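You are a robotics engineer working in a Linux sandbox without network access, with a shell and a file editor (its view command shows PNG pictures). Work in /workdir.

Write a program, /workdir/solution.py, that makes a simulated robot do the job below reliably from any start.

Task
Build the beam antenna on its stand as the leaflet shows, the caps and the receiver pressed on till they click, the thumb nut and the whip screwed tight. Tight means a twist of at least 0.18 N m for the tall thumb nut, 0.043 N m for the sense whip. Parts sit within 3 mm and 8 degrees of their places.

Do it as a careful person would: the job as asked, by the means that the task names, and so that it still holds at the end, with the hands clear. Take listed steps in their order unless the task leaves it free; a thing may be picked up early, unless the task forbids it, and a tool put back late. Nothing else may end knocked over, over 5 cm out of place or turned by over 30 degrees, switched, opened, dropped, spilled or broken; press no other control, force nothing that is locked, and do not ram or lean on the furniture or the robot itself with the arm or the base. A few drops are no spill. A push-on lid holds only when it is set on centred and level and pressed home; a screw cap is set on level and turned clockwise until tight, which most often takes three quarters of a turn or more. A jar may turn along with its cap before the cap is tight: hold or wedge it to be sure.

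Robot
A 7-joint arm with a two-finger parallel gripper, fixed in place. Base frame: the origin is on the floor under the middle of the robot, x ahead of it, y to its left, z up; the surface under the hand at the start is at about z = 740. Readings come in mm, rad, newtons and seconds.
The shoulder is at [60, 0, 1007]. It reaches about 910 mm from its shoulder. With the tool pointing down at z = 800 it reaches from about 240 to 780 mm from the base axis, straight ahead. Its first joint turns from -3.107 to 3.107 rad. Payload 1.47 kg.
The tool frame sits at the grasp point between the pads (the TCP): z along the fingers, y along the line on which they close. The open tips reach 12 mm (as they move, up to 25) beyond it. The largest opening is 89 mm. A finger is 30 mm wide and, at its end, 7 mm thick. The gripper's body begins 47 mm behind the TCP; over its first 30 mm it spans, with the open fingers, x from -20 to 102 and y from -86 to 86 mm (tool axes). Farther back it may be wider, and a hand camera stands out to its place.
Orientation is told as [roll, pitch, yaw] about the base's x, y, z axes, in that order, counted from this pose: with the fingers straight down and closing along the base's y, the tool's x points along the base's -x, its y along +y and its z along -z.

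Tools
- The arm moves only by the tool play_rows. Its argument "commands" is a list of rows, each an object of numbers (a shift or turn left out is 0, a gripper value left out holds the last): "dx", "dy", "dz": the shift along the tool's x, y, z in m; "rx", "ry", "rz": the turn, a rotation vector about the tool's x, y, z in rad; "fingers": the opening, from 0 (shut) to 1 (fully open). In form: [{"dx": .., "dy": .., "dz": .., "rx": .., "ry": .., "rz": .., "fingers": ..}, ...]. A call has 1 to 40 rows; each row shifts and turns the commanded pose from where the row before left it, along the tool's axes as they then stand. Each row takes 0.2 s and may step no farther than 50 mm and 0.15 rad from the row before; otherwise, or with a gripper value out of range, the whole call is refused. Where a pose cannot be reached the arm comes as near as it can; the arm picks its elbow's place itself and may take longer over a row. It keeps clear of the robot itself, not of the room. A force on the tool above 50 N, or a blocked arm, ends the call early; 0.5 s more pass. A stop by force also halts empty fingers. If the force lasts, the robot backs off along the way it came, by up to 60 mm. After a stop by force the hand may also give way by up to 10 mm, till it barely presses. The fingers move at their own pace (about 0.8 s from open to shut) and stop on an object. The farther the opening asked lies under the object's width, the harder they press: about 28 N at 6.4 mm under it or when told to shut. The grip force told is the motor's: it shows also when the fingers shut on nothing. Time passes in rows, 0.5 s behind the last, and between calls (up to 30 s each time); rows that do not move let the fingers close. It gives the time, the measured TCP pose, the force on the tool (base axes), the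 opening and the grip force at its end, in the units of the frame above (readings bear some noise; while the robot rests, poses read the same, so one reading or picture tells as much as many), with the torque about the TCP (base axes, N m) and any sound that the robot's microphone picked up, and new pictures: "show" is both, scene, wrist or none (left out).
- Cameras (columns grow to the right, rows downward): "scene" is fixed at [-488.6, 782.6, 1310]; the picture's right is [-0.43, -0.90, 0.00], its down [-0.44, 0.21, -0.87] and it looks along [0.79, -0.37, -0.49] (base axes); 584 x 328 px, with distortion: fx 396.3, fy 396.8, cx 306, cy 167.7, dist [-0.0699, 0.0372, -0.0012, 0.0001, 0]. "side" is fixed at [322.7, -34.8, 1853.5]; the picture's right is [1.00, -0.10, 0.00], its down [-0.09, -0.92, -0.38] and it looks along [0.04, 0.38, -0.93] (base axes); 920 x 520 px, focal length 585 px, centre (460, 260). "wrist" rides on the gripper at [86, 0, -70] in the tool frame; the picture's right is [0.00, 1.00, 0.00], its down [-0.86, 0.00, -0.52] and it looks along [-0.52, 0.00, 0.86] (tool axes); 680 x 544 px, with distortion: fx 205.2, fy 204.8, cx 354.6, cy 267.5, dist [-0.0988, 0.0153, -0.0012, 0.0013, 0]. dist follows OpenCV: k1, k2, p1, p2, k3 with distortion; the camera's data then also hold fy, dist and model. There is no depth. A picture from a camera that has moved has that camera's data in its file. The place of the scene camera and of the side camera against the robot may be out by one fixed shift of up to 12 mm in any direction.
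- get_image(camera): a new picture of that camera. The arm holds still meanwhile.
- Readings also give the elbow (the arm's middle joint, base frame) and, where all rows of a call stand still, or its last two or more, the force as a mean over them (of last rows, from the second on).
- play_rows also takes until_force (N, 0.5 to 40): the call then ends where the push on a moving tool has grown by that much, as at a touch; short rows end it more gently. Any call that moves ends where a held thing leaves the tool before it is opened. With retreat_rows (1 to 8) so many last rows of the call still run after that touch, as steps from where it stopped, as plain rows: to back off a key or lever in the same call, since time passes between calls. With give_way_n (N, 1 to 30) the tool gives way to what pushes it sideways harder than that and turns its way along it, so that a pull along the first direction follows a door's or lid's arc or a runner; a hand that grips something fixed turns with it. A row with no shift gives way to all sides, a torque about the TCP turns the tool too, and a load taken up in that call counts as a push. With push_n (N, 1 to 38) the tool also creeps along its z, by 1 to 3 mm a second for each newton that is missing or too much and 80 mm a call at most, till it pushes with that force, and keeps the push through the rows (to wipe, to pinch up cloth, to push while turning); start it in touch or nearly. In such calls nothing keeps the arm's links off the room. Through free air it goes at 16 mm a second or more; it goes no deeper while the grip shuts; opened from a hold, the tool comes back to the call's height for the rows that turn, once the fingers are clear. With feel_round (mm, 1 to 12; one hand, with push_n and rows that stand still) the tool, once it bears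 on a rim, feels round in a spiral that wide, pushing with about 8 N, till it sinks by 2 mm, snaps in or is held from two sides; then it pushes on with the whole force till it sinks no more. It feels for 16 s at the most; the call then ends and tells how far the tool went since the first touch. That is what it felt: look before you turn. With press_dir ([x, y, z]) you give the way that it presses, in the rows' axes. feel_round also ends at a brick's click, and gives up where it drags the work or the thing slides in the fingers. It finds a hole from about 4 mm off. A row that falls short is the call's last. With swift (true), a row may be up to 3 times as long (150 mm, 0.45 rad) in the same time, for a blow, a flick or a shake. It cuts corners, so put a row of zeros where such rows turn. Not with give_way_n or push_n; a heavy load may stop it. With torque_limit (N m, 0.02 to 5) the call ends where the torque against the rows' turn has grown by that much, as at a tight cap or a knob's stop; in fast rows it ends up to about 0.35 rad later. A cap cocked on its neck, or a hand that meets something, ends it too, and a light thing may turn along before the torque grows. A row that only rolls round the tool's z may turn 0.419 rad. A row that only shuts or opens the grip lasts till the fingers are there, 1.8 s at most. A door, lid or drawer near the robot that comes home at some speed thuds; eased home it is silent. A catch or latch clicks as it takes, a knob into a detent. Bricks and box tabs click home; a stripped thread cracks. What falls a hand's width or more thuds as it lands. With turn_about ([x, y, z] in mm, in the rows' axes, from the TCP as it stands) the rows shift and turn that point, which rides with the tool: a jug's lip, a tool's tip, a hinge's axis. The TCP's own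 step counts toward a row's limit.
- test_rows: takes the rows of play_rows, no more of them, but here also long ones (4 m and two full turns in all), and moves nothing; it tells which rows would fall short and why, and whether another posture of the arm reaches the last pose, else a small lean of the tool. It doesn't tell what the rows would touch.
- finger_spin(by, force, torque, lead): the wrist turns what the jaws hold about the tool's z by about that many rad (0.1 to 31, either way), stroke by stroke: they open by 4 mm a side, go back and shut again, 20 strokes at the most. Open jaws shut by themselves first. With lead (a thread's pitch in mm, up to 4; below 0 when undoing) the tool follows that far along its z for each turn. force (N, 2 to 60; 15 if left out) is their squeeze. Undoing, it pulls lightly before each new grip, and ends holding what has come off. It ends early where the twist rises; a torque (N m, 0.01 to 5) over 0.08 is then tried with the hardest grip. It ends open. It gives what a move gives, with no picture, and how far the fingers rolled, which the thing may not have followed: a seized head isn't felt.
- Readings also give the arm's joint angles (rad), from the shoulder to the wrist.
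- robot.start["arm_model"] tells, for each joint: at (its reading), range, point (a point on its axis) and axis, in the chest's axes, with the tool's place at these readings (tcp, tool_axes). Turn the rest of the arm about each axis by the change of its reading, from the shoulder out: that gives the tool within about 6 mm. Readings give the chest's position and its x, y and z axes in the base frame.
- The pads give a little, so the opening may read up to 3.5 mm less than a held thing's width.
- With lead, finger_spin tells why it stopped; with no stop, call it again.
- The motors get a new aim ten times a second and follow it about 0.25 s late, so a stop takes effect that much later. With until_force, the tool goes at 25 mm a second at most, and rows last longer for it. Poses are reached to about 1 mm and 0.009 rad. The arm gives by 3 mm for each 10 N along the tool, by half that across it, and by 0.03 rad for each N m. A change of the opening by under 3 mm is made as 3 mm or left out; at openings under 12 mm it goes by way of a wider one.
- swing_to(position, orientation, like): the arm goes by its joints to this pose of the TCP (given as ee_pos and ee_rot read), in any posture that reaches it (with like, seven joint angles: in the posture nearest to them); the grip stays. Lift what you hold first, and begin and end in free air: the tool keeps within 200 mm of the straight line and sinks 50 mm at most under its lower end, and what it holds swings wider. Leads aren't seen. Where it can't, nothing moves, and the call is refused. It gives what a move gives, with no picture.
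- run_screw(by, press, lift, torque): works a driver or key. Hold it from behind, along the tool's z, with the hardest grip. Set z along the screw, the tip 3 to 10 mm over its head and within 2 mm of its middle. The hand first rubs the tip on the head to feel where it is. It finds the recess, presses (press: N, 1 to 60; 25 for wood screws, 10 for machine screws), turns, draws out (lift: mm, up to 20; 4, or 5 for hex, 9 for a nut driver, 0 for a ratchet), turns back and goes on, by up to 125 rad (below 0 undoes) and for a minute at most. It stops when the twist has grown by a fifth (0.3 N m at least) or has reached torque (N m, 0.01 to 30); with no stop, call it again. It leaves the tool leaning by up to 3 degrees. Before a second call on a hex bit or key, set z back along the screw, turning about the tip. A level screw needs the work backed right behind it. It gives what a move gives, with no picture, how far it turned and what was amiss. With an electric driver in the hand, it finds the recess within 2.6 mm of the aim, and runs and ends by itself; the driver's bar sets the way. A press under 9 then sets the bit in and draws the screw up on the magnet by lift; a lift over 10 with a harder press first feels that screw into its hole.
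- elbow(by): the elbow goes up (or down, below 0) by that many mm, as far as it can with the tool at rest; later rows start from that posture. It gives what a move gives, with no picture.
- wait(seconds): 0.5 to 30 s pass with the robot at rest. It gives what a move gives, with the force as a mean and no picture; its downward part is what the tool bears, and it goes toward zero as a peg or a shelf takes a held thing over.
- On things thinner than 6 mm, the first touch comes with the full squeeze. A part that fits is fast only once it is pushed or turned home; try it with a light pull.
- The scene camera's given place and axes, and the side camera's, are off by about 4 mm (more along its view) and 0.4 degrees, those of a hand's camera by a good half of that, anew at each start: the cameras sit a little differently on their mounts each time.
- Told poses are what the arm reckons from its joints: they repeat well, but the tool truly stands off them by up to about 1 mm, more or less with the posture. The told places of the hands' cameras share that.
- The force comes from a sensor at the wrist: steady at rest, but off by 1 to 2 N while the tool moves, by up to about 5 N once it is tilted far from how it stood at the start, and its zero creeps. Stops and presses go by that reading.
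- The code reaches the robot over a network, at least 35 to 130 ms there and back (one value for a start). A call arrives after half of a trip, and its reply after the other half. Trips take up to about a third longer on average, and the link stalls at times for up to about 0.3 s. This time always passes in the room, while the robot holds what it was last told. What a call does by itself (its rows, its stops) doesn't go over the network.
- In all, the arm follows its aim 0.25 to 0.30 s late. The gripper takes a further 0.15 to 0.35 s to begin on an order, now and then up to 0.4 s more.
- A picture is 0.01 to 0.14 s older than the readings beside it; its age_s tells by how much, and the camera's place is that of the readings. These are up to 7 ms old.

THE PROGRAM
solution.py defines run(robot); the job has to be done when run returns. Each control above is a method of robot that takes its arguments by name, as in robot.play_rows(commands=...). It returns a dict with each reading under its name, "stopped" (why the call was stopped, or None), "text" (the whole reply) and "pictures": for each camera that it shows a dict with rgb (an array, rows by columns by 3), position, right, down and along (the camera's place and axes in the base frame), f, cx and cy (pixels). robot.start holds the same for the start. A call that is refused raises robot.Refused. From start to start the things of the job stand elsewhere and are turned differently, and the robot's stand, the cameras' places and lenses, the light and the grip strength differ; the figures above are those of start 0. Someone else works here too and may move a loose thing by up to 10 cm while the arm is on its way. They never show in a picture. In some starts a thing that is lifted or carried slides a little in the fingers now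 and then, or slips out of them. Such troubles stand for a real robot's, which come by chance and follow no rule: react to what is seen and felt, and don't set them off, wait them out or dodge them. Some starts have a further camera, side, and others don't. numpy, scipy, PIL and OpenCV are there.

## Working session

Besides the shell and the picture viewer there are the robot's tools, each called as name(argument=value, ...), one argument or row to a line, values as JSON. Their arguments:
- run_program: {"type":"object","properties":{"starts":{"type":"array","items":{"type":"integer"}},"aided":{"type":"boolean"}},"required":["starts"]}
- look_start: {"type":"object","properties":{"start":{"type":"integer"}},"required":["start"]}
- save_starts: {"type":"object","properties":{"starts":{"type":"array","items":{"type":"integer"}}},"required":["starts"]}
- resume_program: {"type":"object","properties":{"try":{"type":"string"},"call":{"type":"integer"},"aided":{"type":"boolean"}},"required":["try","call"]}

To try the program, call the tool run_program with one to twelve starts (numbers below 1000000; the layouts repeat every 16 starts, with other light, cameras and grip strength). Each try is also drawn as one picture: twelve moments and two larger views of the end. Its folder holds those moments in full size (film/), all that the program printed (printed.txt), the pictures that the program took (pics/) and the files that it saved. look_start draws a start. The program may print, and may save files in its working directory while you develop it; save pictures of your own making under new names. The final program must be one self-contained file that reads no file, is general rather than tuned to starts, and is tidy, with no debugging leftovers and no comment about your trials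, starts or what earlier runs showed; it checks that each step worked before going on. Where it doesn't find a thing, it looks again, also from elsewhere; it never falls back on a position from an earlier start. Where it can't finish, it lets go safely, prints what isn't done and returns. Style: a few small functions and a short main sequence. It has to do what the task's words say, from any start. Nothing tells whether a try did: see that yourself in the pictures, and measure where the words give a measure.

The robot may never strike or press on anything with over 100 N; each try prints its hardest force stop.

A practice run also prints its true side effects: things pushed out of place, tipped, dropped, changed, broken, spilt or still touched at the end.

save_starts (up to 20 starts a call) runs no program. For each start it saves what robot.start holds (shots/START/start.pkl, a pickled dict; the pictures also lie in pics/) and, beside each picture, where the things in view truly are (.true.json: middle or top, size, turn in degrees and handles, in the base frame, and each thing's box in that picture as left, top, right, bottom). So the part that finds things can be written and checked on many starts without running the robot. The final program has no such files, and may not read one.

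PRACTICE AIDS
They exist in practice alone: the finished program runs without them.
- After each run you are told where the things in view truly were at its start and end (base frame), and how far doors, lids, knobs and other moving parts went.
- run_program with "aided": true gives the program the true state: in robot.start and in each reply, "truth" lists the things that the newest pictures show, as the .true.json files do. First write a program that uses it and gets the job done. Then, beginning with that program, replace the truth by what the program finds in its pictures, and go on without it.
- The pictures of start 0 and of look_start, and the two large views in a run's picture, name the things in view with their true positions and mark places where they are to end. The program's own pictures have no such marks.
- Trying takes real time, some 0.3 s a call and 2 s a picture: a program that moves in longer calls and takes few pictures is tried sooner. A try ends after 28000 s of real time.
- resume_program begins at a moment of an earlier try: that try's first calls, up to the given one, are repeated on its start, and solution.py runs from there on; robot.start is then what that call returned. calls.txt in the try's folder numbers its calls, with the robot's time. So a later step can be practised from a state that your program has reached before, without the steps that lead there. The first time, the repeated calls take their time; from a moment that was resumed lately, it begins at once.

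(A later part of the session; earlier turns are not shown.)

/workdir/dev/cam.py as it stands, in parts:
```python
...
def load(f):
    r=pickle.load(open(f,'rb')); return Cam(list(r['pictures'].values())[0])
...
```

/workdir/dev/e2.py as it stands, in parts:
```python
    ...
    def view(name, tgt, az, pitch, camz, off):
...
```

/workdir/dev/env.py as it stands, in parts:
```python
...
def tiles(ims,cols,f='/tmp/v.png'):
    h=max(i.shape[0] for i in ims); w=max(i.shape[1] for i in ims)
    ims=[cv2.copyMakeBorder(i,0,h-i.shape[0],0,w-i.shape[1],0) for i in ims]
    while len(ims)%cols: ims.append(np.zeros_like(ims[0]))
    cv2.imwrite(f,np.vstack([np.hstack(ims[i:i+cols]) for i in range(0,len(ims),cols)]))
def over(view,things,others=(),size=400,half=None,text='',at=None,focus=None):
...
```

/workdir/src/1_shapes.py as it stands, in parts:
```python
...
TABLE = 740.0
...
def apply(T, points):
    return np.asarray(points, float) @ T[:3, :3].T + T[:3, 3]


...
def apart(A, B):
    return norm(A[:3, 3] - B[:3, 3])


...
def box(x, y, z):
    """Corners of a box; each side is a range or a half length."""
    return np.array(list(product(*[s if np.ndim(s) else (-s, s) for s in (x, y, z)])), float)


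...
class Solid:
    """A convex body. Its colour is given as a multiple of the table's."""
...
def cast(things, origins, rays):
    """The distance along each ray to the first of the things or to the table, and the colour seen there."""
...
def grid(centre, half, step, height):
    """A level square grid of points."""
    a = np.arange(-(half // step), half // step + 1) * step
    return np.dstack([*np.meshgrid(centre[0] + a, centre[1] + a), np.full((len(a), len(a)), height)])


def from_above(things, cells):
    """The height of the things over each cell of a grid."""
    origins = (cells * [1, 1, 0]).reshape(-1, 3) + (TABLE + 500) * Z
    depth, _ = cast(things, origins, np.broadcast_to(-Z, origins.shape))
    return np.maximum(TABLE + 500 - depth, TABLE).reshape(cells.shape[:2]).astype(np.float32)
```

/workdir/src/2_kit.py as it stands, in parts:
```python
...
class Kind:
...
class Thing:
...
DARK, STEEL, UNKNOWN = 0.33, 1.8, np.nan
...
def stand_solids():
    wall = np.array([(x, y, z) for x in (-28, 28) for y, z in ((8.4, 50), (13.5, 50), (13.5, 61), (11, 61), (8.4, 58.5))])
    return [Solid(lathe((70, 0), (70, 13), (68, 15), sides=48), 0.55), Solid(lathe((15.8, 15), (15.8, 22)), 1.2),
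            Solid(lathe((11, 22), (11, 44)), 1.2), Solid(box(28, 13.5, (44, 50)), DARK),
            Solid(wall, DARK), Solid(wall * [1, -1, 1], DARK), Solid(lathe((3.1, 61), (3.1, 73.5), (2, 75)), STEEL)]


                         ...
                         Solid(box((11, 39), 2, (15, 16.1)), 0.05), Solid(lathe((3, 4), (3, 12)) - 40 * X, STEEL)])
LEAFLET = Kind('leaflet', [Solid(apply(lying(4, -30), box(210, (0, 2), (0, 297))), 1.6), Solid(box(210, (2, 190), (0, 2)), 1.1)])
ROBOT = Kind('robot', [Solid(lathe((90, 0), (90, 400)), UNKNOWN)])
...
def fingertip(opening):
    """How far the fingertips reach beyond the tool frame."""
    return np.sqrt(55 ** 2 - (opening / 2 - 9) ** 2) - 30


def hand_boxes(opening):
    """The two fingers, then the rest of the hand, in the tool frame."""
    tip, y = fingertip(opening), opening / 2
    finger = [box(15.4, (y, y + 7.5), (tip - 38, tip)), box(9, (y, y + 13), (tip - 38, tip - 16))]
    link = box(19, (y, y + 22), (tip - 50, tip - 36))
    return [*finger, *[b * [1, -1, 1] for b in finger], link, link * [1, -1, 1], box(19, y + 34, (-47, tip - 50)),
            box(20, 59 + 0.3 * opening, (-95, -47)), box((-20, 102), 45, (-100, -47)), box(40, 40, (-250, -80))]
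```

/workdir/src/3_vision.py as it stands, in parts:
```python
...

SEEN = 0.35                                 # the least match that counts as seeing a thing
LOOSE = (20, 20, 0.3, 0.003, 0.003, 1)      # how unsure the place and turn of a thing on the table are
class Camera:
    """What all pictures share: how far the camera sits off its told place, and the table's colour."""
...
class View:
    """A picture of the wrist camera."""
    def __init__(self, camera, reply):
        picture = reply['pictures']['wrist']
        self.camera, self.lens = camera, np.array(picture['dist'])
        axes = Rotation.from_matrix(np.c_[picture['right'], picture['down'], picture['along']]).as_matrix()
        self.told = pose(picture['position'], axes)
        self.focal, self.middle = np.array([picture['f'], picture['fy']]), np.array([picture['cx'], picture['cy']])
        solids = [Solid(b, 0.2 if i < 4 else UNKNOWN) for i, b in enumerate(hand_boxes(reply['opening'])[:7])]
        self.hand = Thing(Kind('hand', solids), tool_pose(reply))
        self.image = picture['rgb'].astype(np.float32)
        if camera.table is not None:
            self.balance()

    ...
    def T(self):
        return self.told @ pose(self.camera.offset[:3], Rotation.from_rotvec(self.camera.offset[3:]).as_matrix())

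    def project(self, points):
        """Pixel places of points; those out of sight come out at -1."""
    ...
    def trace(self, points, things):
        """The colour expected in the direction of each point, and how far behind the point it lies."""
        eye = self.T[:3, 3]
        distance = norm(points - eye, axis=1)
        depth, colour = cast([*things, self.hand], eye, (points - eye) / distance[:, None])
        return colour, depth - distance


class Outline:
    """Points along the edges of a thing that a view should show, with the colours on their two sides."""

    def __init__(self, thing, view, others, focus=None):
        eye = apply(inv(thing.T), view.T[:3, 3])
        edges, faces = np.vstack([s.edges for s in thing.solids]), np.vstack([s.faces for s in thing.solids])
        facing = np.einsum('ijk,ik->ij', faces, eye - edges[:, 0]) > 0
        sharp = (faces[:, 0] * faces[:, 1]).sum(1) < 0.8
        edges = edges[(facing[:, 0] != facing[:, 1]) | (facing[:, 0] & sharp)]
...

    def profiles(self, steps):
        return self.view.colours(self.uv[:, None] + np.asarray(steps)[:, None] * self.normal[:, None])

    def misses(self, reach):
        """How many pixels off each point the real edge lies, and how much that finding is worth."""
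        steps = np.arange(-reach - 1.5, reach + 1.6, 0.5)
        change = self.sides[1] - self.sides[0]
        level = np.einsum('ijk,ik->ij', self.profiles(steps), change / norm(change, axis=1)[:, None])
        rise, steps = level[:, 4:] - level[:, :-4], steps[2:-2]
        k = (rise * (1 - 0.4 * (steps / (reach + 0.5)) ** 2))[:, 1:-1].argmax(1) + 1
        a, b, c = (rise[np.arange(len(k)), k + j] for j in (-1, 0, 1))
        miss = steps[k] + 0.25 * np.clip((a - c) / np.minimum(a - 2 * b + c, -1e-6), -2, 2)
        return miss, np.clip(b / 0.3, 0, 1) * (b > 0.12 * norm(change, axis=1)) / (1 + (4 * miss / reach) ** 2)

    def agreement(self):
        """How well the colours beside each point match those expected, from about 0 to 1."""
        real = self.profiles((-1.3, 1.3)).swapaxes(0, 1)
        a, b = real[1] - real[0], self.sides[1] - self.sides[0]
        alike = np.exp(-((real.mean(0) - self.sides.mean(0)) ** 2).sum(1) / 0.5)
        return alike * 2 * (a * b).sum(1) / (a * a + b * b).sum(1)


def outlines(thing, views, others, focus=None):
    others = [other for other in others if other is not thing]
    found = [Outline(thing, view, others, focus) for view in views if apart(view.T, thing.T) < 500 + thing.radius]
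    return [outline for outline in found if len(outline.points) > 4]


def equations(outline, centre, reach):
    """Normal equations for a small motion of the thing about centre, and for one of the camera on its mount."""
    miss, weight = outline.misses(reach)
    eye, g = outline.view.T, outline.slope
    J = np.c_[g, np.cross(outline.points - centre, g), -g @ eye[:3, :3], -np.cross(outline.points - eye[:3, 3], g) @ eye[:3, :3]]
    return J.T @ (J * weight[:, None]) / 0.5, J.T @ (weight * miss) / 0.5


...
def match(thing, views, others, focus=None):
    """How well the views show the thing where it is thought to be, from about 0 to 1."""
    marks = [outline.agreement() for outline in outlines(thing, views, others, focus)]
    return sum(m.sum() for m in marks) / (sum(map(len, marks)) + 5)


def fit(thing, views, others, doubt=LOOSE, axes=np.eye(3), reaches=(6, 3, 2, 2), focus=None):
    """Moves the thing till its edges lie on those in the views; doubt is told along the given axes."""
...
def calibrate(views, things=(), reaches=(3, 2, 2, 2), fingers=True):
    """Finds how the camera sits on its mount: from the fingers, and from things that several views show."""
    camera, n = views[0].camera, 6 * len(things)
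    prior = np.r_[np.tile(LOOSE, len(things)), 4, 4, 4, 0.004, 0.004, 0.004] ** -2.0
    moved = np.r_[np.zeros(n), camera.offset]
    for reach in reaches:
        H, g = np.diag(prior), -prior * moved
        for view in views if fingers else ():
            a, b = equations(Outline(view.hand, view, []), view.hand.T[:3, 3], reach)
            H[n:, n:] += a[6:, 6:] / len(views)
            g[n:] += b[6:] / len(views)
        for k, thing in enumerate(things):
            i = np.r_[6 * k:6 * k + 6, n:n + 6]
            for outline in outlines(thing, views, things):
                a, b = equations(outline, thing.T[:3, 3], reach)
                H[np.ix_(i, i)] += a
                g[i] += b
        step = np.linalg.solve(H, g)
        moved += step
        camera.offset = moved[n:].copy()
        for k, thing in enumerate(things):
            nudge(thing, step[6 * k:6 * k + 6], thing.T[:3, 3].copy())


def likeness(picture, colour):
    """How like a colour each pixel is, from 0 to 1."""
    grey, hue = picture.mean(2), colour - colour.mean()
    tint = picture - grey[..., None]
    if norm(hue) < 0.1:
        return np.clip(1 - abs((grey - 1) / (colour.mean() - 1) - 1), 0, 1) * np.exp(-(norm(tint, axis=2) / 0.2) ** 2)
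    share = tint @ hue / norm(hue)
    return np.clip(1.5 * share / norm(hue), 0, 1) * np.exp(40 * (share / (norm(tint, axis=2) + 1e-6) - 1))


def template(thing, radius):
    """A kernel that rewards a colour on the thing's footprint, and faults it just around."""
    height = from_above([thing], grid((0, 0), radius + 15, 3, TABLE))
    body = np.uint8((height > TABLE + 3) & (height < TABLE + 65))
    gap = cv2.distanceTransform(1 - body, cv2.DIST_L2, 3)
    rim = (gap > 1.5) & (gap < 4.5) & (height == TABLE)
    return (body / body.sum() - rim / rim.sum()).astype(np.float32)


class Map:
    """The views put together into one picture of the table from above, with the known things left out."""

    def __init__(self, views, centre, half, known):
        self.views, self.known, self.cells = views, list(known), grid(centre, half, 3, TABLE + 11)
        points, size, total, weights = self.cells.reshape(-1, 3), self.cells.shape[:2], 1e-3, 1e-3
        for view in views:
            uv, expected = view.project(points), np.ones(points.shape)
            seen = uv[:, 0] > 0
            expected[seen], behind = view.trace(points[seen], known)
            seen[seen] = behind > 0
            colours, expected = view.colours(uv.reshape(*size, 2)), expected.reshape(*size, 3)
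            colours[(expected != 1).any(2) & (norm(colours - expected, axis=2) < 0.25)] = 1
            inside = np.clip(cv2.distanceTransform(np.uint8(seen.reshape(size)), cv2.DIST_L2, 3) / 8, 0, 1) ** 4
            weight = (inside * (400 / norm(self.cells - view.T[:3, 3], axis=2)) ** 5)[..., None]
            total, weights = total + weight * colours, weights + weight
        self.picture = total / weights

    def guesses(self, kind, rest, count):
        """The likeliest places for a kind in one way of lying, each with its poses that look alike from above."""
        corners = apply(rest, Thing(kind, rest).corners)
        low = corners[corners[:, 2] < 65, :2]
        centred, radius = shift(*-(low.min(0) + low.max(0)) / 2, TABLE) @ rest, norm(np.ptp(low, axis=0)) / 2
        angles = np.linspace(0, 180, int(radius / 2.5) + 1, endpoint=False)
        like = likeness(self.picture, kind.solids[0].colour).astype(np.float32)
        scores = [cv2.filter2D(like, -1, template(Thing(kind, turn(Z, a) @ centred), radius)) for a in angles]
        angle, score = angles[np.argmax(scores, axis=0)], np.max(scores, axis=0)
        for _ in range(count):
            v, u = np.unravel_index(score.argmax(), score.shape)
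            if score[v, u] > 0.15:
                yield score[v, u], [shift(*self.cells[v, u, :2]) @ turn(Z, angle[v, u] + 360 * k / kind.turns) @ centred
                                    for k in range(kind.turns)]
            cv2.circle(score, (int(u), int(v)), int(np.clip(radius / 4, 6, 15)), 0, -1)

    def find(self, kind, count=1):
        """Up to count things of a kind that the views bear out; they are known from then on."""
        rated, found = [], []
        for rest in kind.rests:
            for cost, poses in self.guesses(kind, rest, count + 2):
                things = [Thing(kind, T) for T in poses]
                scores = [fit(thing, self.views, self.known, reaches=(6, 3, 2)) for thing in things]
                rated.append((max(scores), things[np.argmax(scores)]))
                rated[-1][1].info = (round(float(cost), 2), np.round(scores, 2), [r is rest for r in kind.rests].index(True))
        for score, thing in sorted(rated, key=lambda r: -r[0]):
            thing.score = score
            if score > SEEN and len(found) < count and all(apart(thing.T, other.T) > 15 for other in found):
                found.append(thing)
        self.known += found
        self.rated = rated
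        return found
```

View /tmp/v.png

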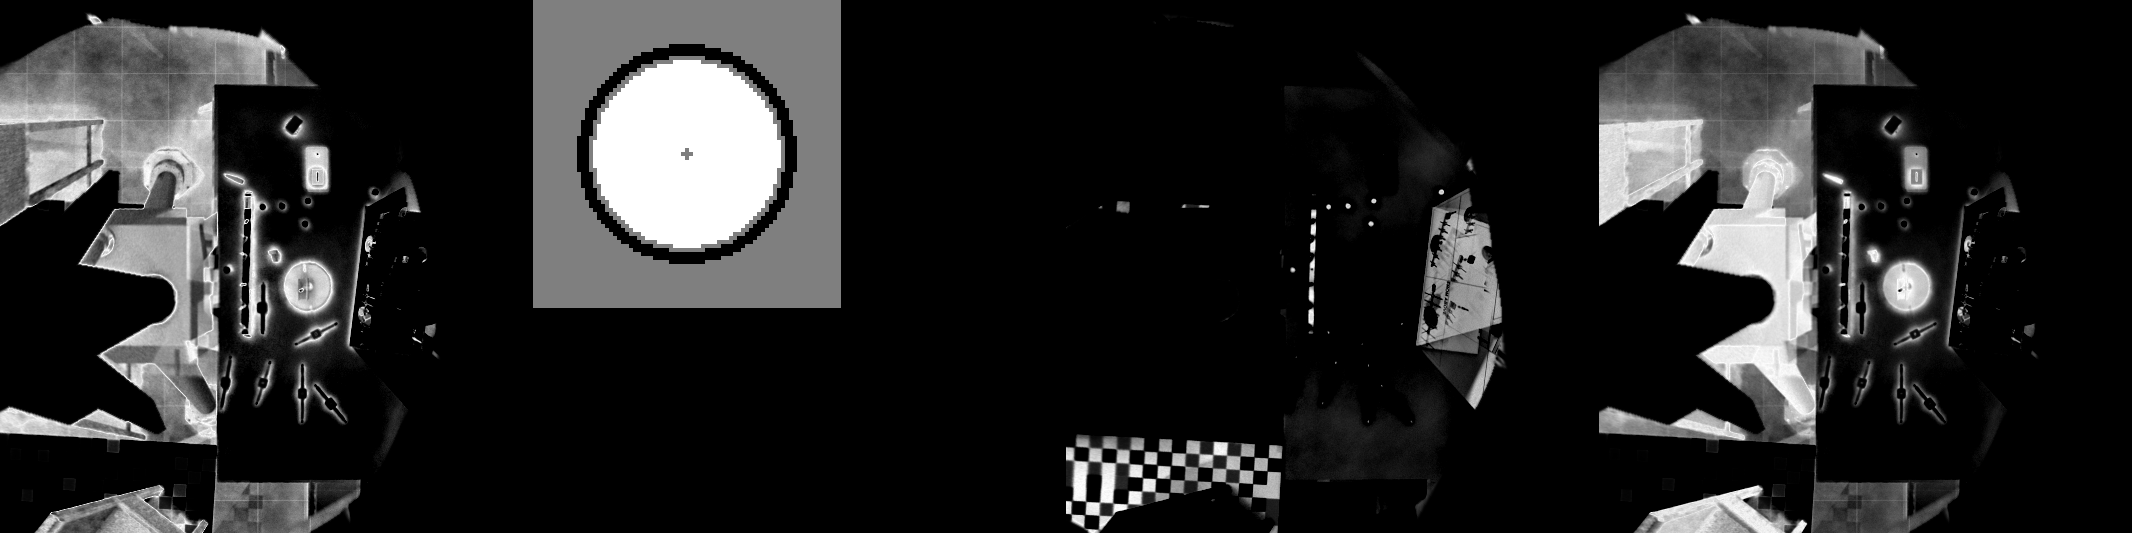

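```bash
cd /workdir; python3 - <<'E'
f='/workdir/src/3_vision.py'; s=open(f).read()
s=s.replace("np.clip(1 - abs((grey - 1) / (colour.mean() - 1) - 1), 0, 1) *","np.clip(1.5 * (grey - 1) / (colour.mean() - 1) - 0.4, 0, 1) *")
s=s.replace('''        self.picture = total / weights
''','''        self.picture = total / weights
        bare = (np.ptp(self.picture, axis=2) < 0.06) & (abs(self.picture.mean(2) - 1) < 0.2) & (weights[..., 0] > 0.01)
        self.on_table = cv2.blur(np.float32(bare), (61, 61)) > 0.2
''')
s=s.replace("np.max(scores, axis=0)\n","np.max(scores, axis=0) * self.on_table\n")
open(f,'w').write(s)
f='/workdir/src/2_kit.py'; s=open(f).read()
s=s.replace("sides=48), 0.55)","sides=48), 0.42)").replace("(0, 297))), 1.6)","(0, 297))), 1.8)")
open(f,'w').write(s)
E
(python3 dev/t_find.py 0 2 4 6 8 10 12 14 > /tmp/a.txt &  python3 dev/t_find.py 1 3 5 7 9 11 13 15 > /tmp/b.txt; wait); cat > /tmp/sum.py <<'E'
import re,collections
t=open('/tmp/a.txt').read()+open('/tmp/b.txt').read()
for blk in sorted(t.split('== start ')[1:],key=lambda b:int(b.split()[0])):
    L=blk.strip().split('\n'); out=[]
    for l in L[2:-1]:
        m=re.match(r'(\w+).*n=(\d) err \[(.*?)\] score \[(.*?)\] next \[(.*?)\]',l)
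        e,sc,nx=[[float(x) for x in m[i].split()] for i in (3,4,5)]
        out.append(f"{m[1][:3]}:"+(f"{min(sc)*100:.0f}" if sc else 'X')+f"/{max(nx,default=0)*100:.0f}"+(f"!{max(e):.0f}" if e and max(e)>4 else '')+(f"(n{m[2]})" if m[1]=='cap' and m[2]!='6' else ''))
    print(L[0].split()[0].rjust(2),' '.join(out)); print('    ',L[1],L[-1][:60])
E
python3 /tmp/sum.py
```

```text
 0 sta:50/6 boo:38/22!8 hol:49/26 lea:X/4 blu:X/18 red:59/9 ora:65/10 yel:66/10 gre:53/0 pur:53/6 rec:41/18 cap:51/20 thu:61/37 whi:69/19
     fingers [ 1.98 -2.55  6.12  0.28 -0.02  0.23] offset [ 0.6  -2.64  4.57 -0.11  0.14  0.08] total 30.332375
 1 sta:55/6 boo:59/30 hol:X/32 lea:X/6 blu:54/14 red:50/12 ora:56/16 yel:58/11 gre:36/8 pur:50/6 rec:X/29 cap:36/11 thu:38/38!255 whi:69/24
     fingers [ 0.67 -4.38  4.71  0.17  0.18  0.27] offset [ 0.59 -4.44  2.1   0.05  0.22  0.05] total 27.124419
 2 sta:53/7 boo:X/27 hol:40/38 lea:X/20 blu:61/13 red:56/10 ora:60/9 yel:57/13 gre:47/7 pur:48/6 rec:36/15 cap:44/42!268 thu:52/40 whi:68/38
     fingers [ 1.7  -2.32  4.79  0.31 -0.07  0.18] offset [ 1.27 -3.22  0.33  0.41  0.34  0.01] total 27.372810
 3 sta:45/8 boo:54/22 hol:45/31 lea:X/5 blu:53/12 red:57/12 ora:60/11 yel:48/11 gre:42/7 pur:48/6 rec:38/9 cap:36/14 thu:68/41 whi:74/49
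     fingers [-1.04  0.86  1.15  0.2   0.07 -0.09] offset [ 0.87  1.09 -0.1  -0.15  0.1  -0.04] total 24.216496
 4 sta:48/8 boo:50/18 hol:51/31 lea:X/5 blu:50/11 red:49/11 ora:52/10 yel:55/9 gre:45/7 pur:38/5 rec:X/32 cap:40/39!4 thu:52/40!5 whi:63/40
     fingers [ 2.76  0.23  6.78  0.13 -0.03 -0.06] offset [ 2.82  1.17  4.44  0.29  0.25 -0.12] total 26.953227
 5 sta:57/8 boo:X/33 hol:45/36 lea:X/12 blu:61/11 red:62/12 ora:49/12 yel:70/10 gre:49/7 pur:56/6 rec:41/12 cap:44/41!451 thu:46/44 whi:78/32
     fingers [-1.39  3.05  7.85  0.14 -0.05 -0.11] offset [-1.    1.98  5.22  0.01 -0.03  0.01] total 28.032731
 6 sta:48/10 boo:61/22 hol:43/5 lea:X/3 blu:52/12 red:61/10 ora:58/10 yel:67/10 gre:45/7 pur:65/8 rec:36/22 cap:37/10 thu:48/44 whi:75/39
     fingers [-1.74  0.16  3.18  0.22  0.21  0.23] offset [-1.62 -0.24  1.53 -0.07  0.07  0.17] total 31.351800
 7 sta:50/6 boo:67/20 hol:49/25 lea:X/28 blu:64/14 red:59/11 ora:67/8 yel:55/9 gre:47/7 pur:53/8 rec:X/30 cap:37/26 thu:69/49 whi:78/57
     fingers [ 2.11  1.44  0.26  0.11 -0.11 -0.24] offset [ 2.37  2.06 -1.2  -0.05 -0.2  -0.19] total 25.205563
 8 sta:53/11 boo:35/21!59 hol:48/32 lea:X/3 blu:60/15 red:63/11 ora:57/12 yel:62/19 gre:49/9 pur:57/5 rec:48/17 cap:53/25(n5) thu:43/42!285 whi:83/29
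     fingers [ 0.19 -1.43  2.93  0.12  0.25  0.42] offset [-1.45 -1.47  0.98  0.1   0.13  0.15] total 29.484084
 9 sta:55/7 boo:X/20 hol:39/30 lea:X/4 blu:61/13 red:63/12 ora:62/12 yel:64/9 gre:44/4 pur:62/5 rec:39/26 cap:39/35!217 thu:70/48 whi:83/38
     fingers [ 0.69  1.04  2.02  0.12 -0.14 -0.11] offset [ 1.66 -0.02 -0.5  -0.08 -0.17 -0.18] total 26.431490
10 sta:52/8 boo:X/21 hol:48/32 lea:X/1 blu:64/13 red:60/9 ora:64/10 yel:67/11 gre:45/8 pur:52/6 rec:51/9 cap:52/47!265 thu:75/50 whi:79/26
     fingers [ 0.01 -1.45  1.27  0.12 -0.04 -0.23] offset [ 0.8  -3.36 -1.88 -0.02 -0.16 -0.19] total 30.884071
11 sta:56/6 boo:X/26 hol:43/36 lea:X/26 blu:60/13 red:57/11 ora:61/11 yel:69/9 gre:51/9 pur:56/8 rec:40/18 cap:46/41!346 thu:77/40 whi:79/37
     fingers [-2.66 -0.63  2.04  0.13 -0.03 -0.16] offset [-1.62 -2.04 -0.65 -0.2  -0.22 -0.04] total 27.494513
12 sta:60/12 boo:65/26 hol:X/35 lea:X/1 blu:62/14 red:61/11 ora:62/12 yel:58/16 gre:36/8 pur:61/6 rec:49/17 cap:36/35(n5) thu:71/54 whi:85/29
     fingers [ 1.04 -1.17 -1.79  0.2   0.02 -0.04] offset [ 1.88 -0.7  -4.13  0.05  0.29  0.01] total 29.501839
13 sta:50/6 boo:43/14 hol:48/34 lea:X/3 blu:55/11 red:57/11 ora:51/9 yel:60/14 gre:46/7 pur:55/8 rec:38/25 cap:45/40 thu:53/44 whi:75/32
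     fingers [-1.02  1.02  1.59  0.19  0.09  0.03] offset [ 0.23  0.99 -0.97  0.28  0.24  0.04] total 31.470936
14 sta:55/8 boo:61/26 hol:X/30 lea:X/1 blu:52/12 red:54/10 ora:61/10 yel:54/10 gre:39/6 pur:55/8 rec:X/24 cap:41/30!652 thu:66/35 whi:72/36
     fingers [-1.08 -3.12 -1.11  0.14 -0.07 -0.16] offset [-0.79 -3.51 -4.5   0.27 -0.49 -0.17] total 28.295525
15 sta:49/6 boo:63/26 hol:48/34 lea:X/2 blu:62/14 red:61/10 ora:59/13 yel:66/15 gre:42/6 pur:56/4 rec:45/9 cap:36/35!375 thu:50/39 whi:72/35
     fingers [ 1.72 -0.25  4.79  0.17  0.02  0.13] offset [ 1.62  0.33  3.61  0.1  -0.08  0.01] total 30.161903
```

```bash
cd /workdir; cat > /tmp/s.py <<'E'
exec(open('/workdir/dev/env.py').read())
from scipy.optimize import minimize
d=[r for r in pickle.load(open('runs/026_start1/poses.pkl','rb')) if r.get('pictures')]
d=[d[i] for i in (1,6,7,8,10,12)]+pickle.load(open('data/survey1.pkl','rb'))
cam=Camera(); cam.table=np.array([123.65,126.84,126.91]); cam.offset=np.array([0.87,-4.35,2.46,-0.0044,0.0014,0.0024])
views=[View(cam,r) for r in d]
N=np.mean([inv(v.hand.T)@v.told for v in views],axis=0); N[:3,:3]=Rotation.from_matrix(N[:3,:3]).as_matrix(); print(N.round(4))
for v in views: v.hand.T=v.told@inv(N)
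# mean picture
im=np.median([v.image for v in views],axis=0); v=views[0]; v.image=im.astype(np.float32)
def make(p):
    tip,y=fingertip(88.8),44.4
    f=[box(p[0],(y+p[1],y+p[2]),(tip-38,tip-p[3])),box(p[4],(y+2,y+p[5]),(tip-38,tip-p[6]))]
    S=[Solid(b,.2) for b in f+[b*[1,-1,1] for b in f]]+[Solid(b,UNKNOWN) for b in hand_boxes(88.8)[4:7]]
    return Thing(Kind('h',S),v.hand.T)
def cost(p):
    v.hand=make(p); o=Outline(v.hand,v,[]); m,w=o.misses(3); return np.mean(np.minimum(m**2,2))
p=np.array([15,0,6.8,1.5,9,13,15])
r=minimize(cost,p,method='Powell',options=dict(xtol=.05,ftol=.01,maxfev=600)); print(r.x,r.fun,cost(p)); cost(r.x)
tiles([over(v,[v.hand],[],800,65,at=apply(v.hand.T,[0,s*48,-5])) for s in (-1,1)],2)
E
python3 /tmp/s.py
```

```text
[[ -0.    -0.86  -0.52  85.65]
 [  1.    -0.    -0.     0.22]
 [  0.    -0.52   0.86 -71.13]
 [  0.     0.     0.     1.  ]]
[13.76  0.11  3.96  2.02 10.44 12.32 13.42] 0.14166870648859345 1.0754897994537491
```

View /tmp/v.png

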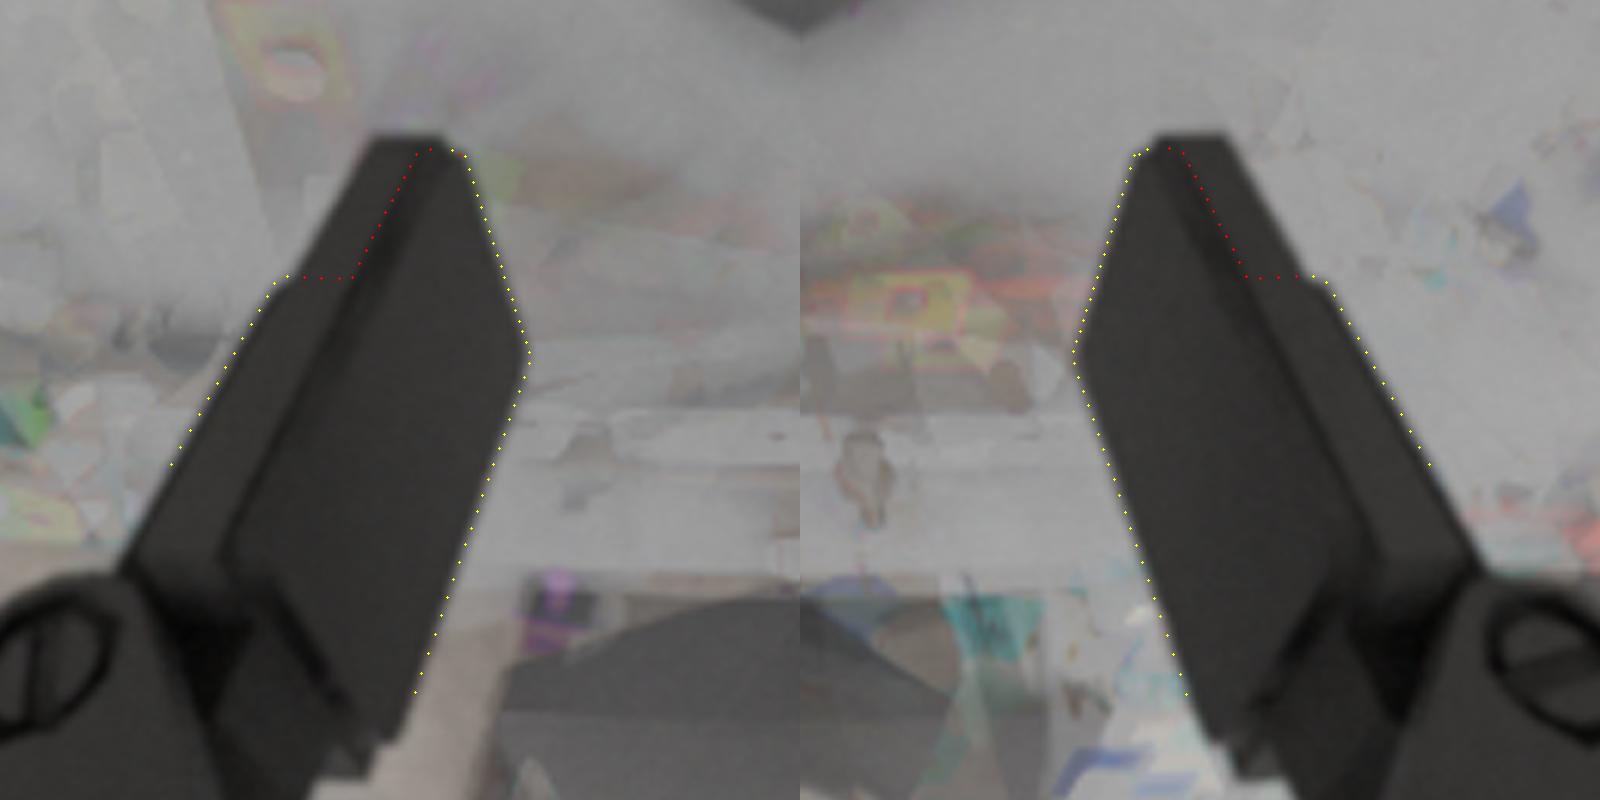

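```bash
cd /workdir; python3 - <<'E'
s=open('/tmp/s.py').read()
a=s.index('def make')
s=s[:a]+'''def make(p):
    tip,y=fingertip(88.8),44.4
    f=[box(p[0],(y+p[1],y+2),(tip-38,tip-p[3])),box(p[7],(y+2,y+p[2]),(tip-38,tip-p[8])),box(p[4],(y+2,y+p[5]),(tip-38,tip-p[6]))]
    S=[Solid(b,.2) for b in f+[b*[1,-1,1] for b in f]]+[Solid(b,UNKNOWN) for b in hand_boxes(88.8)[4:7]]
    return Thing(Kind('h',S),v.hand.T)
def cost(p):
    v.hand=make(p); o=Outline(v.hand,v,[]); m,w=o.misses(3); return np.mean(np.minimum(m**2,2)*(w>0.05)+2*(w<=0.05))
p=np.array([13.8,0.1,7,2,10.4,12.3,13.4,15.5,1.5])
r=minimize(cost,p,method='Nelder-Mead',options=dict(maxfev=900,initial_simplex=np.vstack([p,p+0.4*np.eye(9)]))); print(r.x,r.fun,cost(p)); cost(r.x)
tiles([over(v,[v.hand],[],600,65,at=apply(v.hand.T,[0,s*48,-5])) for s in (-1,1)],2)
'''
open('/tmp/s.py','w').write(s)
E
python3 /tmp/s.py | tail -1
```

```text
[13.71  0.08  7.78  2.03 10.04 12.6  13.49 15.15  1.72] 0.07503424870206367 0.24046062801145476
```

View /tmp/v.png

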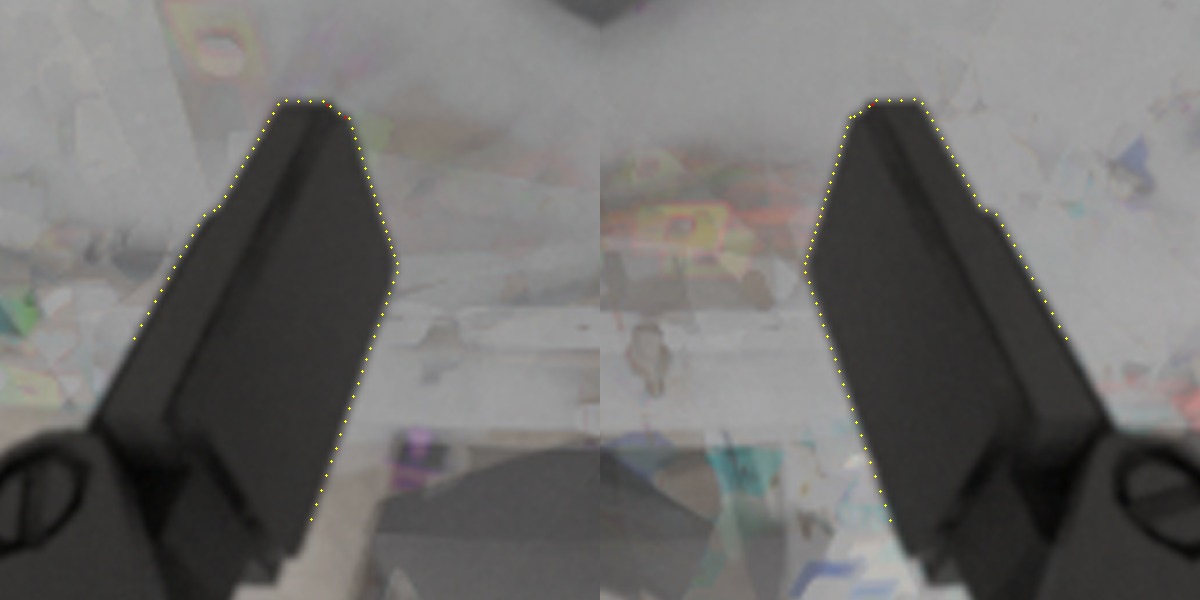

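```bash
cd /workdir; python3 - <<'E'
f='/workdir/src/2_kit.py'; s=open(f).read()
a=s.index('def hand_boxes')
s=s[:a]+'''def hand_boxes(opening):
    """The pad, plate and rib of both fingers, then the rest of the hand, in the tool frame."""
    tip, y = fingertip(opening), opening / 2
    side = [box(13.7, (y, y + 2), (tip - 38, tip - 0.2)), box(15.3, (y + 2, y + 7.8), (tip - 38, tip)),
            box(10, (y + 2, y + 12.6), (tip - 38, tip - 11.7)), box(19, (y, y + 22), (tip - 50, tip - 36))]
    return [*[b * [1, s, 1] for b in side for s in (1, -1)], box(19, y + 34, (-47, tip - 50)),
            box(20, 59 + 0.3 * opening, (-95, -47)), box((-20, 102), 45, (-100, -47)), box(40, 40, (-250, -80))]


'''
open(f,'w').write(s)
f='/workdir/src/1_shapes.py'; s=open(f).read()
a=s.index('def from_above')
s=s[:a]+'''def from_above(things, cells):
    """The height and colour of the things over each cell of a grid."""
    origins = (cells * [1, 1, 0]).reshape(-1, 3) + (TABLE + 500) * Z
    depth, colour = cast(things, origins, np.broadcast_to(-Z, origins.shape))
    return np.float32(np.maximum(TABLE + 500 - depth, TABLE).reshape(cells.shape[:2])), colour.reshape(cells.shape)


'''
open(f,'w').write(s)
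f='/workdir/src/3_vision.py'; s=open(f).read()
s=s.replace("solids = [Solid(b, 0.2 if i < 4 else UNKNOWN) for i, b in enumerate(hand_boxes(reply['opening'])[:7])]","solids = [Solid(b - 1.8 * Z, 0.25 if i < 6 else UNKNOWN) for i, b in enumerate(hand_boxes(reply['opening'])[:9])]")
a=s.index('def template'); b=s.index('class Map:')
s=s[:a]+'''def template(thing, radius):
    """A kernel that rewards a thing's main colour where it should be, and faults it just around."""
    height, colours = from_above([thing], grid((0, 0), radius + 15, 3, TABLE))
    low = height < TABLE + 65
    body = np.uint8(low & (likeness(colours, thing.solids[0].colour) > 0.5))
    gap = cv2.distanceTransform(1 - body, cv2.DIST_L2, 3)
    rim = low & (gap > np.where(height > TABLE, 0, 1.5)) & (gap < 4.5)
    return np.float32(body / body.sum() - rim / rim.sum())


'''+s[b:]
a=s.index('class Outline'); b=s.index('    def profiles')
s=s[:a]+'''def edge_points(thing, view):
    """Points every few pixels along the edges of a thing that face the view: places, directions and weights."""
    eye = apply(inv(thing.T), view.T[:3, 3])
    edges, faces = np.vstack([s.edges for s in thing.solids]), np.vstack([s.faces for s in thing.solids])
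    facing = np.einsum('ijk,ik->ij', faces, eye - edges[:, 0]) > 0
    sharp = (faces[:, 0] * faces[:, 1]).sum(1) < 0.8
    edges = edges[(facing[:, 0] != facing[:, 1]) | (facing[:, 0] & sharp)]
    along, sight = edges[:, 1] - edges[:, 0], edges.mean(1) - eye
    length = norm(np.cross(along, sight), axis=1) / (sight ** 2).sum(1) * view.focal[0] / 2.5
    counts = np.clip(length.round(), 1, 80).astype(int)
    share, i = np.concatenate([(np.arange(n) + 0.5) / n for n in counts]), np.repeat(np.arange(len(edges)), counts)
    return apply(thing.T, edges[i, 0] + share[:, None] * along[i]), along[i] @ thing.T[:3, :3].T, (length / counts)[i]


class Outline:
    """The edge points of a thing that a view should show, with the colours on their two sides."""

    def __init__(self, thing, view, others, focus=None):
        points, along, weight = edge_points(thing, view)
        sight = points - view.T[:3, 3]
        across = np.cross(sight, along)
        across *= (norm(sight, axis=1) / view.focal[0] / (norm(across, axis=1) + 1e-9))[:, None]
        keep = (view.project(points + 2 * across)[:, 0] > 0) & (view.project(points - 2 * across)[:, 0] > 0)
        keep &= (weight > 0.05) & (focus is None or norm(points - focus, axis=1) < 90)
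        points, along, across, weight = points[keep], along[keep], across[keep], weight[keep]
        colours, behind = view.trace(np.vstack([points, points - across, points + across]), [thing, *others])
        shade = 1 - 0.35 * np.exp(-abs(behind) / 50) * (colours == 1).all(1)
        sides = (colours * shade[:, None]).reshape(3, -1, 3)[1:]
        keep = (behind[:len(points)] > -0.5) & (norm(sides[1] - sides[0], axis=1) > 0.15)
        self.view, self.points, self.sides, self.weight = view, points[keep], sides[:, keep], weight[keep]
        self.uv = view.project(self.points)
        slopes = np.dstack([view.project(self.points + 0.01 * axis) - self.uv for axis in (X, Y, Z)]) / 0.01
        normal = np.einsum('ijk,ik->ij', slopes, along[keep])[:, ::-1] * [1, -1]
        self.normal = normal / (norm(normal, axis=1) * np.sign(np.einsum('ij,ijk,ik->i', normal, slopes, across[keep])))[:, None]
        self.slope = np.einsum('ij,ijk->ik', self.normal, slopes)

'''+s[b:]
s=s.replace("return miss, np.clip(b / 0.3, 0, 1) *","return miss, self.weight * np.clip(b / 0.3, 0, 1) *")
a=s.index('def outlines'); b=s.index('def equations')
s=s[:a]+'''def outlines(thing, views, others, focus=None):
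    others = [other for other in others if other is not thing]
    found = [Outline(thing, view, others, focus) for view in views]
    return [outline for outline in found if len(outline.points) > 4]


def best_views(thing, views, others):
    """The few views that show the most of a thing."""
    shown = sorted(outlines(thing, views, others), key=lambda outline: -outline.weight.sum())
    return [outline.view for outline in shown[:3] if outline.weight.sum() > 0.5 * shown[0].weight.sum()]


'''+s[b:]
s=s.replace('''    marks = [outline.agreement() for outline in outlines(thing, views, others, focus)]
    return sum(m.sum() for m in marks) / (sum(map(len, marks)) + 5)''','''    shown = outlines(thing, views, others, focus)
    return sum(o.agreement() @ o.weight for o in shown) / (sum(o.weight.sum() for o in shown) + 2)''')
s=s.replace("for outline in outlines(thing, views, things):","for outline in outlines(thing, [view for view in views if apart(view.T, thing.T) < 500], things):")
a=s.index('    def find(')
s=s[:a]+'''    def find(self, kind, count=1):
        """Up to count things of a kind that the views bear out; they are known from then on."""
        rated, found = [], []
        for rest in kind.rests:
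            for score, poses in self.guesses(kind, rest, count + 2):
                things = [Thing(kind, T) for T in poses]
                views = best_views(things[0], self.views, self.known)
                matches = [fit(thing, views, self.known, reaches=(6, 3, 2)) for thing in things]
                rated.append((max(matches) * min(score / 0.5, 1), things[np.argmax(matches)]))
                rated[-1][1].info = (round(float(score), 2), np.round(matches, 2), [r is rest for r in kind.rests].index(True))
        for score, thing in sorted(rated, key=lambda r: -r[0]):
            thing.score = score
            if score > SEEN and len(found) < count and all(apart(thing.T, other.T) > 15 for other in self.known):
                found.append(thing)
                self.known.append(thing)
        self.rated = rated
        return found


'''
s=s.replace("SEEN = 0.35","SEEN = 0.25")
open(f,'w').write(s)
E
cat > /tmp/all.sh <<'E'
cd /workdir; (python3 dev/t_find.py 0 2 4 6 8 10 12 14 > /tmp/a.txt &  python3 dev/t_find.py 1 3 5 7 9 11 13 15 > /tmp/b.txt; wait); python3 /tmp/sum.py
E
bash /tmp/all.sh
```

```text
 0 sta:55/9 boo:76/35 hol:66/37 lea:X/0 blu:26/9!4 red:69/7 ora:73/6 yel:77/7 gre:49/0 pur:60/4 rec:54/24 cap:45/26!4 thu:65/35 whi:78/35
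     fingers [ 1.91 -2.17  3.89  0.1   0.07  0.24] offset [ 0.96 -1.24  5.22 -0.13  0.14  0.08] total 32.416909
 1 sta:63/6 boo:65/35 hol:50/25 lea:X/0 blu:63/10 red:61/7 ora:66/11 yel:69/7 gre:47/3 pur:58/3 rec:45/15 cap:34/23 thu:46/43!254 whi:25/83!18
     fingers [ 0.8  -3.85  2.44  0.11  0.06  0.17] offset [ 0.67 -2.88  3.81 -0.09  0.18  0.04] total 26.726794
 2 sta:58/9 boo:50/28 hol:58/34 lea:X/0 blu:72/11 red:65/8 ora:69/6 yel:67/6 gre:51/3 pur:60/3 rec:48/13 cap:38/22 thu:64/44 whi:82/45
     fingers [ 1.53 -1.97  2.39  0.13  0.06  0.1 ] offset [ 1.56 -0.62  3.23  0.17  0.28 -0.01] total 27.806175
 3 sta:51/7 boo:69/33 hol:61/38 lea:X/0 blu:63/8 red:65/8 ora:68/8 yel:70/8 gre:41/0 pur:59/4 rec:47/26 cap:36/8 thu:71/40 whi:84/43
     fingers [-0.88  1.27 -1.2   0.07 -0.03 -0.22] offset [ 0.94  1.8   0.64 -0.36  0.11 -0.06] total 34.331828
 4 sta:55/7 boo:71/32 hol:63/31 lea:X/0 blu:58/8 red:61/8 ora:63/7 yel:68/5 gre:55/3 pur:43/2 rec:49/19 cap:44/31 thu:47/41!6 whi:71/47
     fingers [ 2.76  0.93  4.44  0.11  0.02 -0.06] offset [ 3.01  2.85  5.95  0.13  0.21 -0.15] total 33.226492
 5 sta:63/6 boo:81/40 hol:50/35 lea:X/0 blu:69/10 red:71/9 ora:57/8 yel:78/8 gre:55/3 pur:66/4 rec:46/27 cap:38/30 thu:62/37 whi:76/30
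     fingers [-1.56  3.65  5.53  0.08  0.04 -0.09] offset [-0.82  4.14  6.97 -0.16 -0.05 -0.  ] total 31.477114
 6 sta:53/6 boo:80/34 hol:57/33 lea:X/0 blu:60/7 red:69/7 ora:71/6 yel:77/6 gre:44/3 pur:70/5 rec:42/8 cap:42/6!5 thu:80/42 whi:81/37
     fingers [-1.64  0.74  0.94  0.14  0.14  0.16] offset [-1.79  0.84  2.04 -0.15  0.11  0.16] total 33.273298
 7 sta:54/7 boo:77/30 hol:65/29 lea:X/0 blu:72/10 red:69/8 ora:74/5 yel:67/5 gre:57/3 pur:65/3 rec:47/18!5 cap:43/11 thu:80/46 whi:83/44
     fingers [ 2.18  2.05 -2.08  0.07 -0.15 -0.16] offset [ 2.29  2.02 -1.03 -0.39 -0.26 -0.21] total 32.644603
 8 sta:59/12 boo:75/40 hol:66/18 lea:X/0 blu:68/11 red:68/7 ora:64/8 yel:73/8 gre:50/3 pur:63/4 rec:57/15 cap:52/18(n5) thu:74/39 whi:80/30
     fingers [ 0.3  -1.    0.64  0.07  0.19  0.41] offset [-1.5  -0.46  1.32  0.11  0.13  0.21] total 29.943020
 9 sta:58/5 boo:76/27 hol:58/42 lea:X/0 blu:69/10 red:73/9 ora:69/5 yel:72/7 gre:53/3 pur:72/4 rec:53/10 cap:39/19 thu:69/56 whi:87/45
     fingers [ 0.59  1.51 -0.39  0.04 -0.03 -0.07] offset [ 2.32  1.66  0.41 -0.02 -0.27 -0.24] total 31.052135
10 sta:51/13 boo:84/36 hol:54/38 lea:X/0 blu:70/9 red:66/6 ora:71/7 yel:74/6 gre:50/3 pur:65/3 rec:55/5 cap:46/15 thu:78/50 whi:84/24
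     fingers [ 0.08 -0.97 -1.11  0.05 -0.07 -0.18] offset [ 0.74 -0.23  0.53 -0.07 -0.11 -0.13] total 31.684477
11 sta:63/7 boo:77/33 hol:59/40 lea:X/0 blu:67/10 red:65/7 ora:70/7 yel:75/8 gre:57/3 pur:64/3 rec:53/12 cap:44/12 thu:82/43 whi:88/38
     fingers [-2.73  0.02 -0.22  0.12  0.01 -0.18] offset [-1.47  0.06  0.91 -0.23 -0.23  0.  ] total 31.238867
12 sta:62/5 boo:71/27 hol:52/34 lea:X/0 blu:64/10 red:68/7 ora:74/7 yel:69/10 gre:50/4 pur:71/5 rec:55/14 cap:40/20 thu:74/53 whi:91/31
     fingers [ 1.04 -0.68 -4.03  0.1   0.02 -0.11] offset [ 1.83  0.46 -2.71 -0.07  0.28 -0.01] total 32.503807
13 sta:53/6 boo:60/18 hol:63/39 lea:X/0 blu:60/8 red:64/8 ora:55/7 yel:68/6 gre:44/3 pur:62/5 rec:50/17 cap:44/8 thu:56/40 whi:79/31
     fingers [-0.91  1.59 -0.79  0.06  0.02  0.04] offset [ 0.21  1.86  0.24 -0.03  0.2  -0.  ] total 32.943979
14 sta:61/7 boo:72/34 hol:33/23 lea:X/0 blu:59/9 red:62/8 ora:67/6 yel:66/6 gre:33/3 pur:61/4 rec:44/17 cap:32/23 thu:67/40 whi:78/42
     fingers [-1.05 -2.49 -3.45  0.14 -0.11 -0.23] offset [-0.4  -1.73 -2.35  0.15 -0.64 -0.2 ] total 33.035490
15 sta:54/11 boo:72/31 hol:54/31 lea:X/0 blu:70/10 red:67/7 ora:69/8 yel:74/8 gre:40/1 pur:65/5 rec:49/5 cap:45/20 thu:56/44 whi:81/39
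     fingers [1.73 0.27 2.53 0.07 0.01 0.09] offset [ 1.08  1.07  4.   -0.1  -0.05 -0.01] total 31.999819/workdir/src/3_vision.py:219: RuntimeWarning: invalid value encountered in divide
  return np.float32(body / body.sum() - rim / rim.sum())
/workdir/src/3_vision.py:219: RuntimeWarning: invalid value encountered in divide
  return np.float32(body / body.sum() - rim / rim.sum())
```

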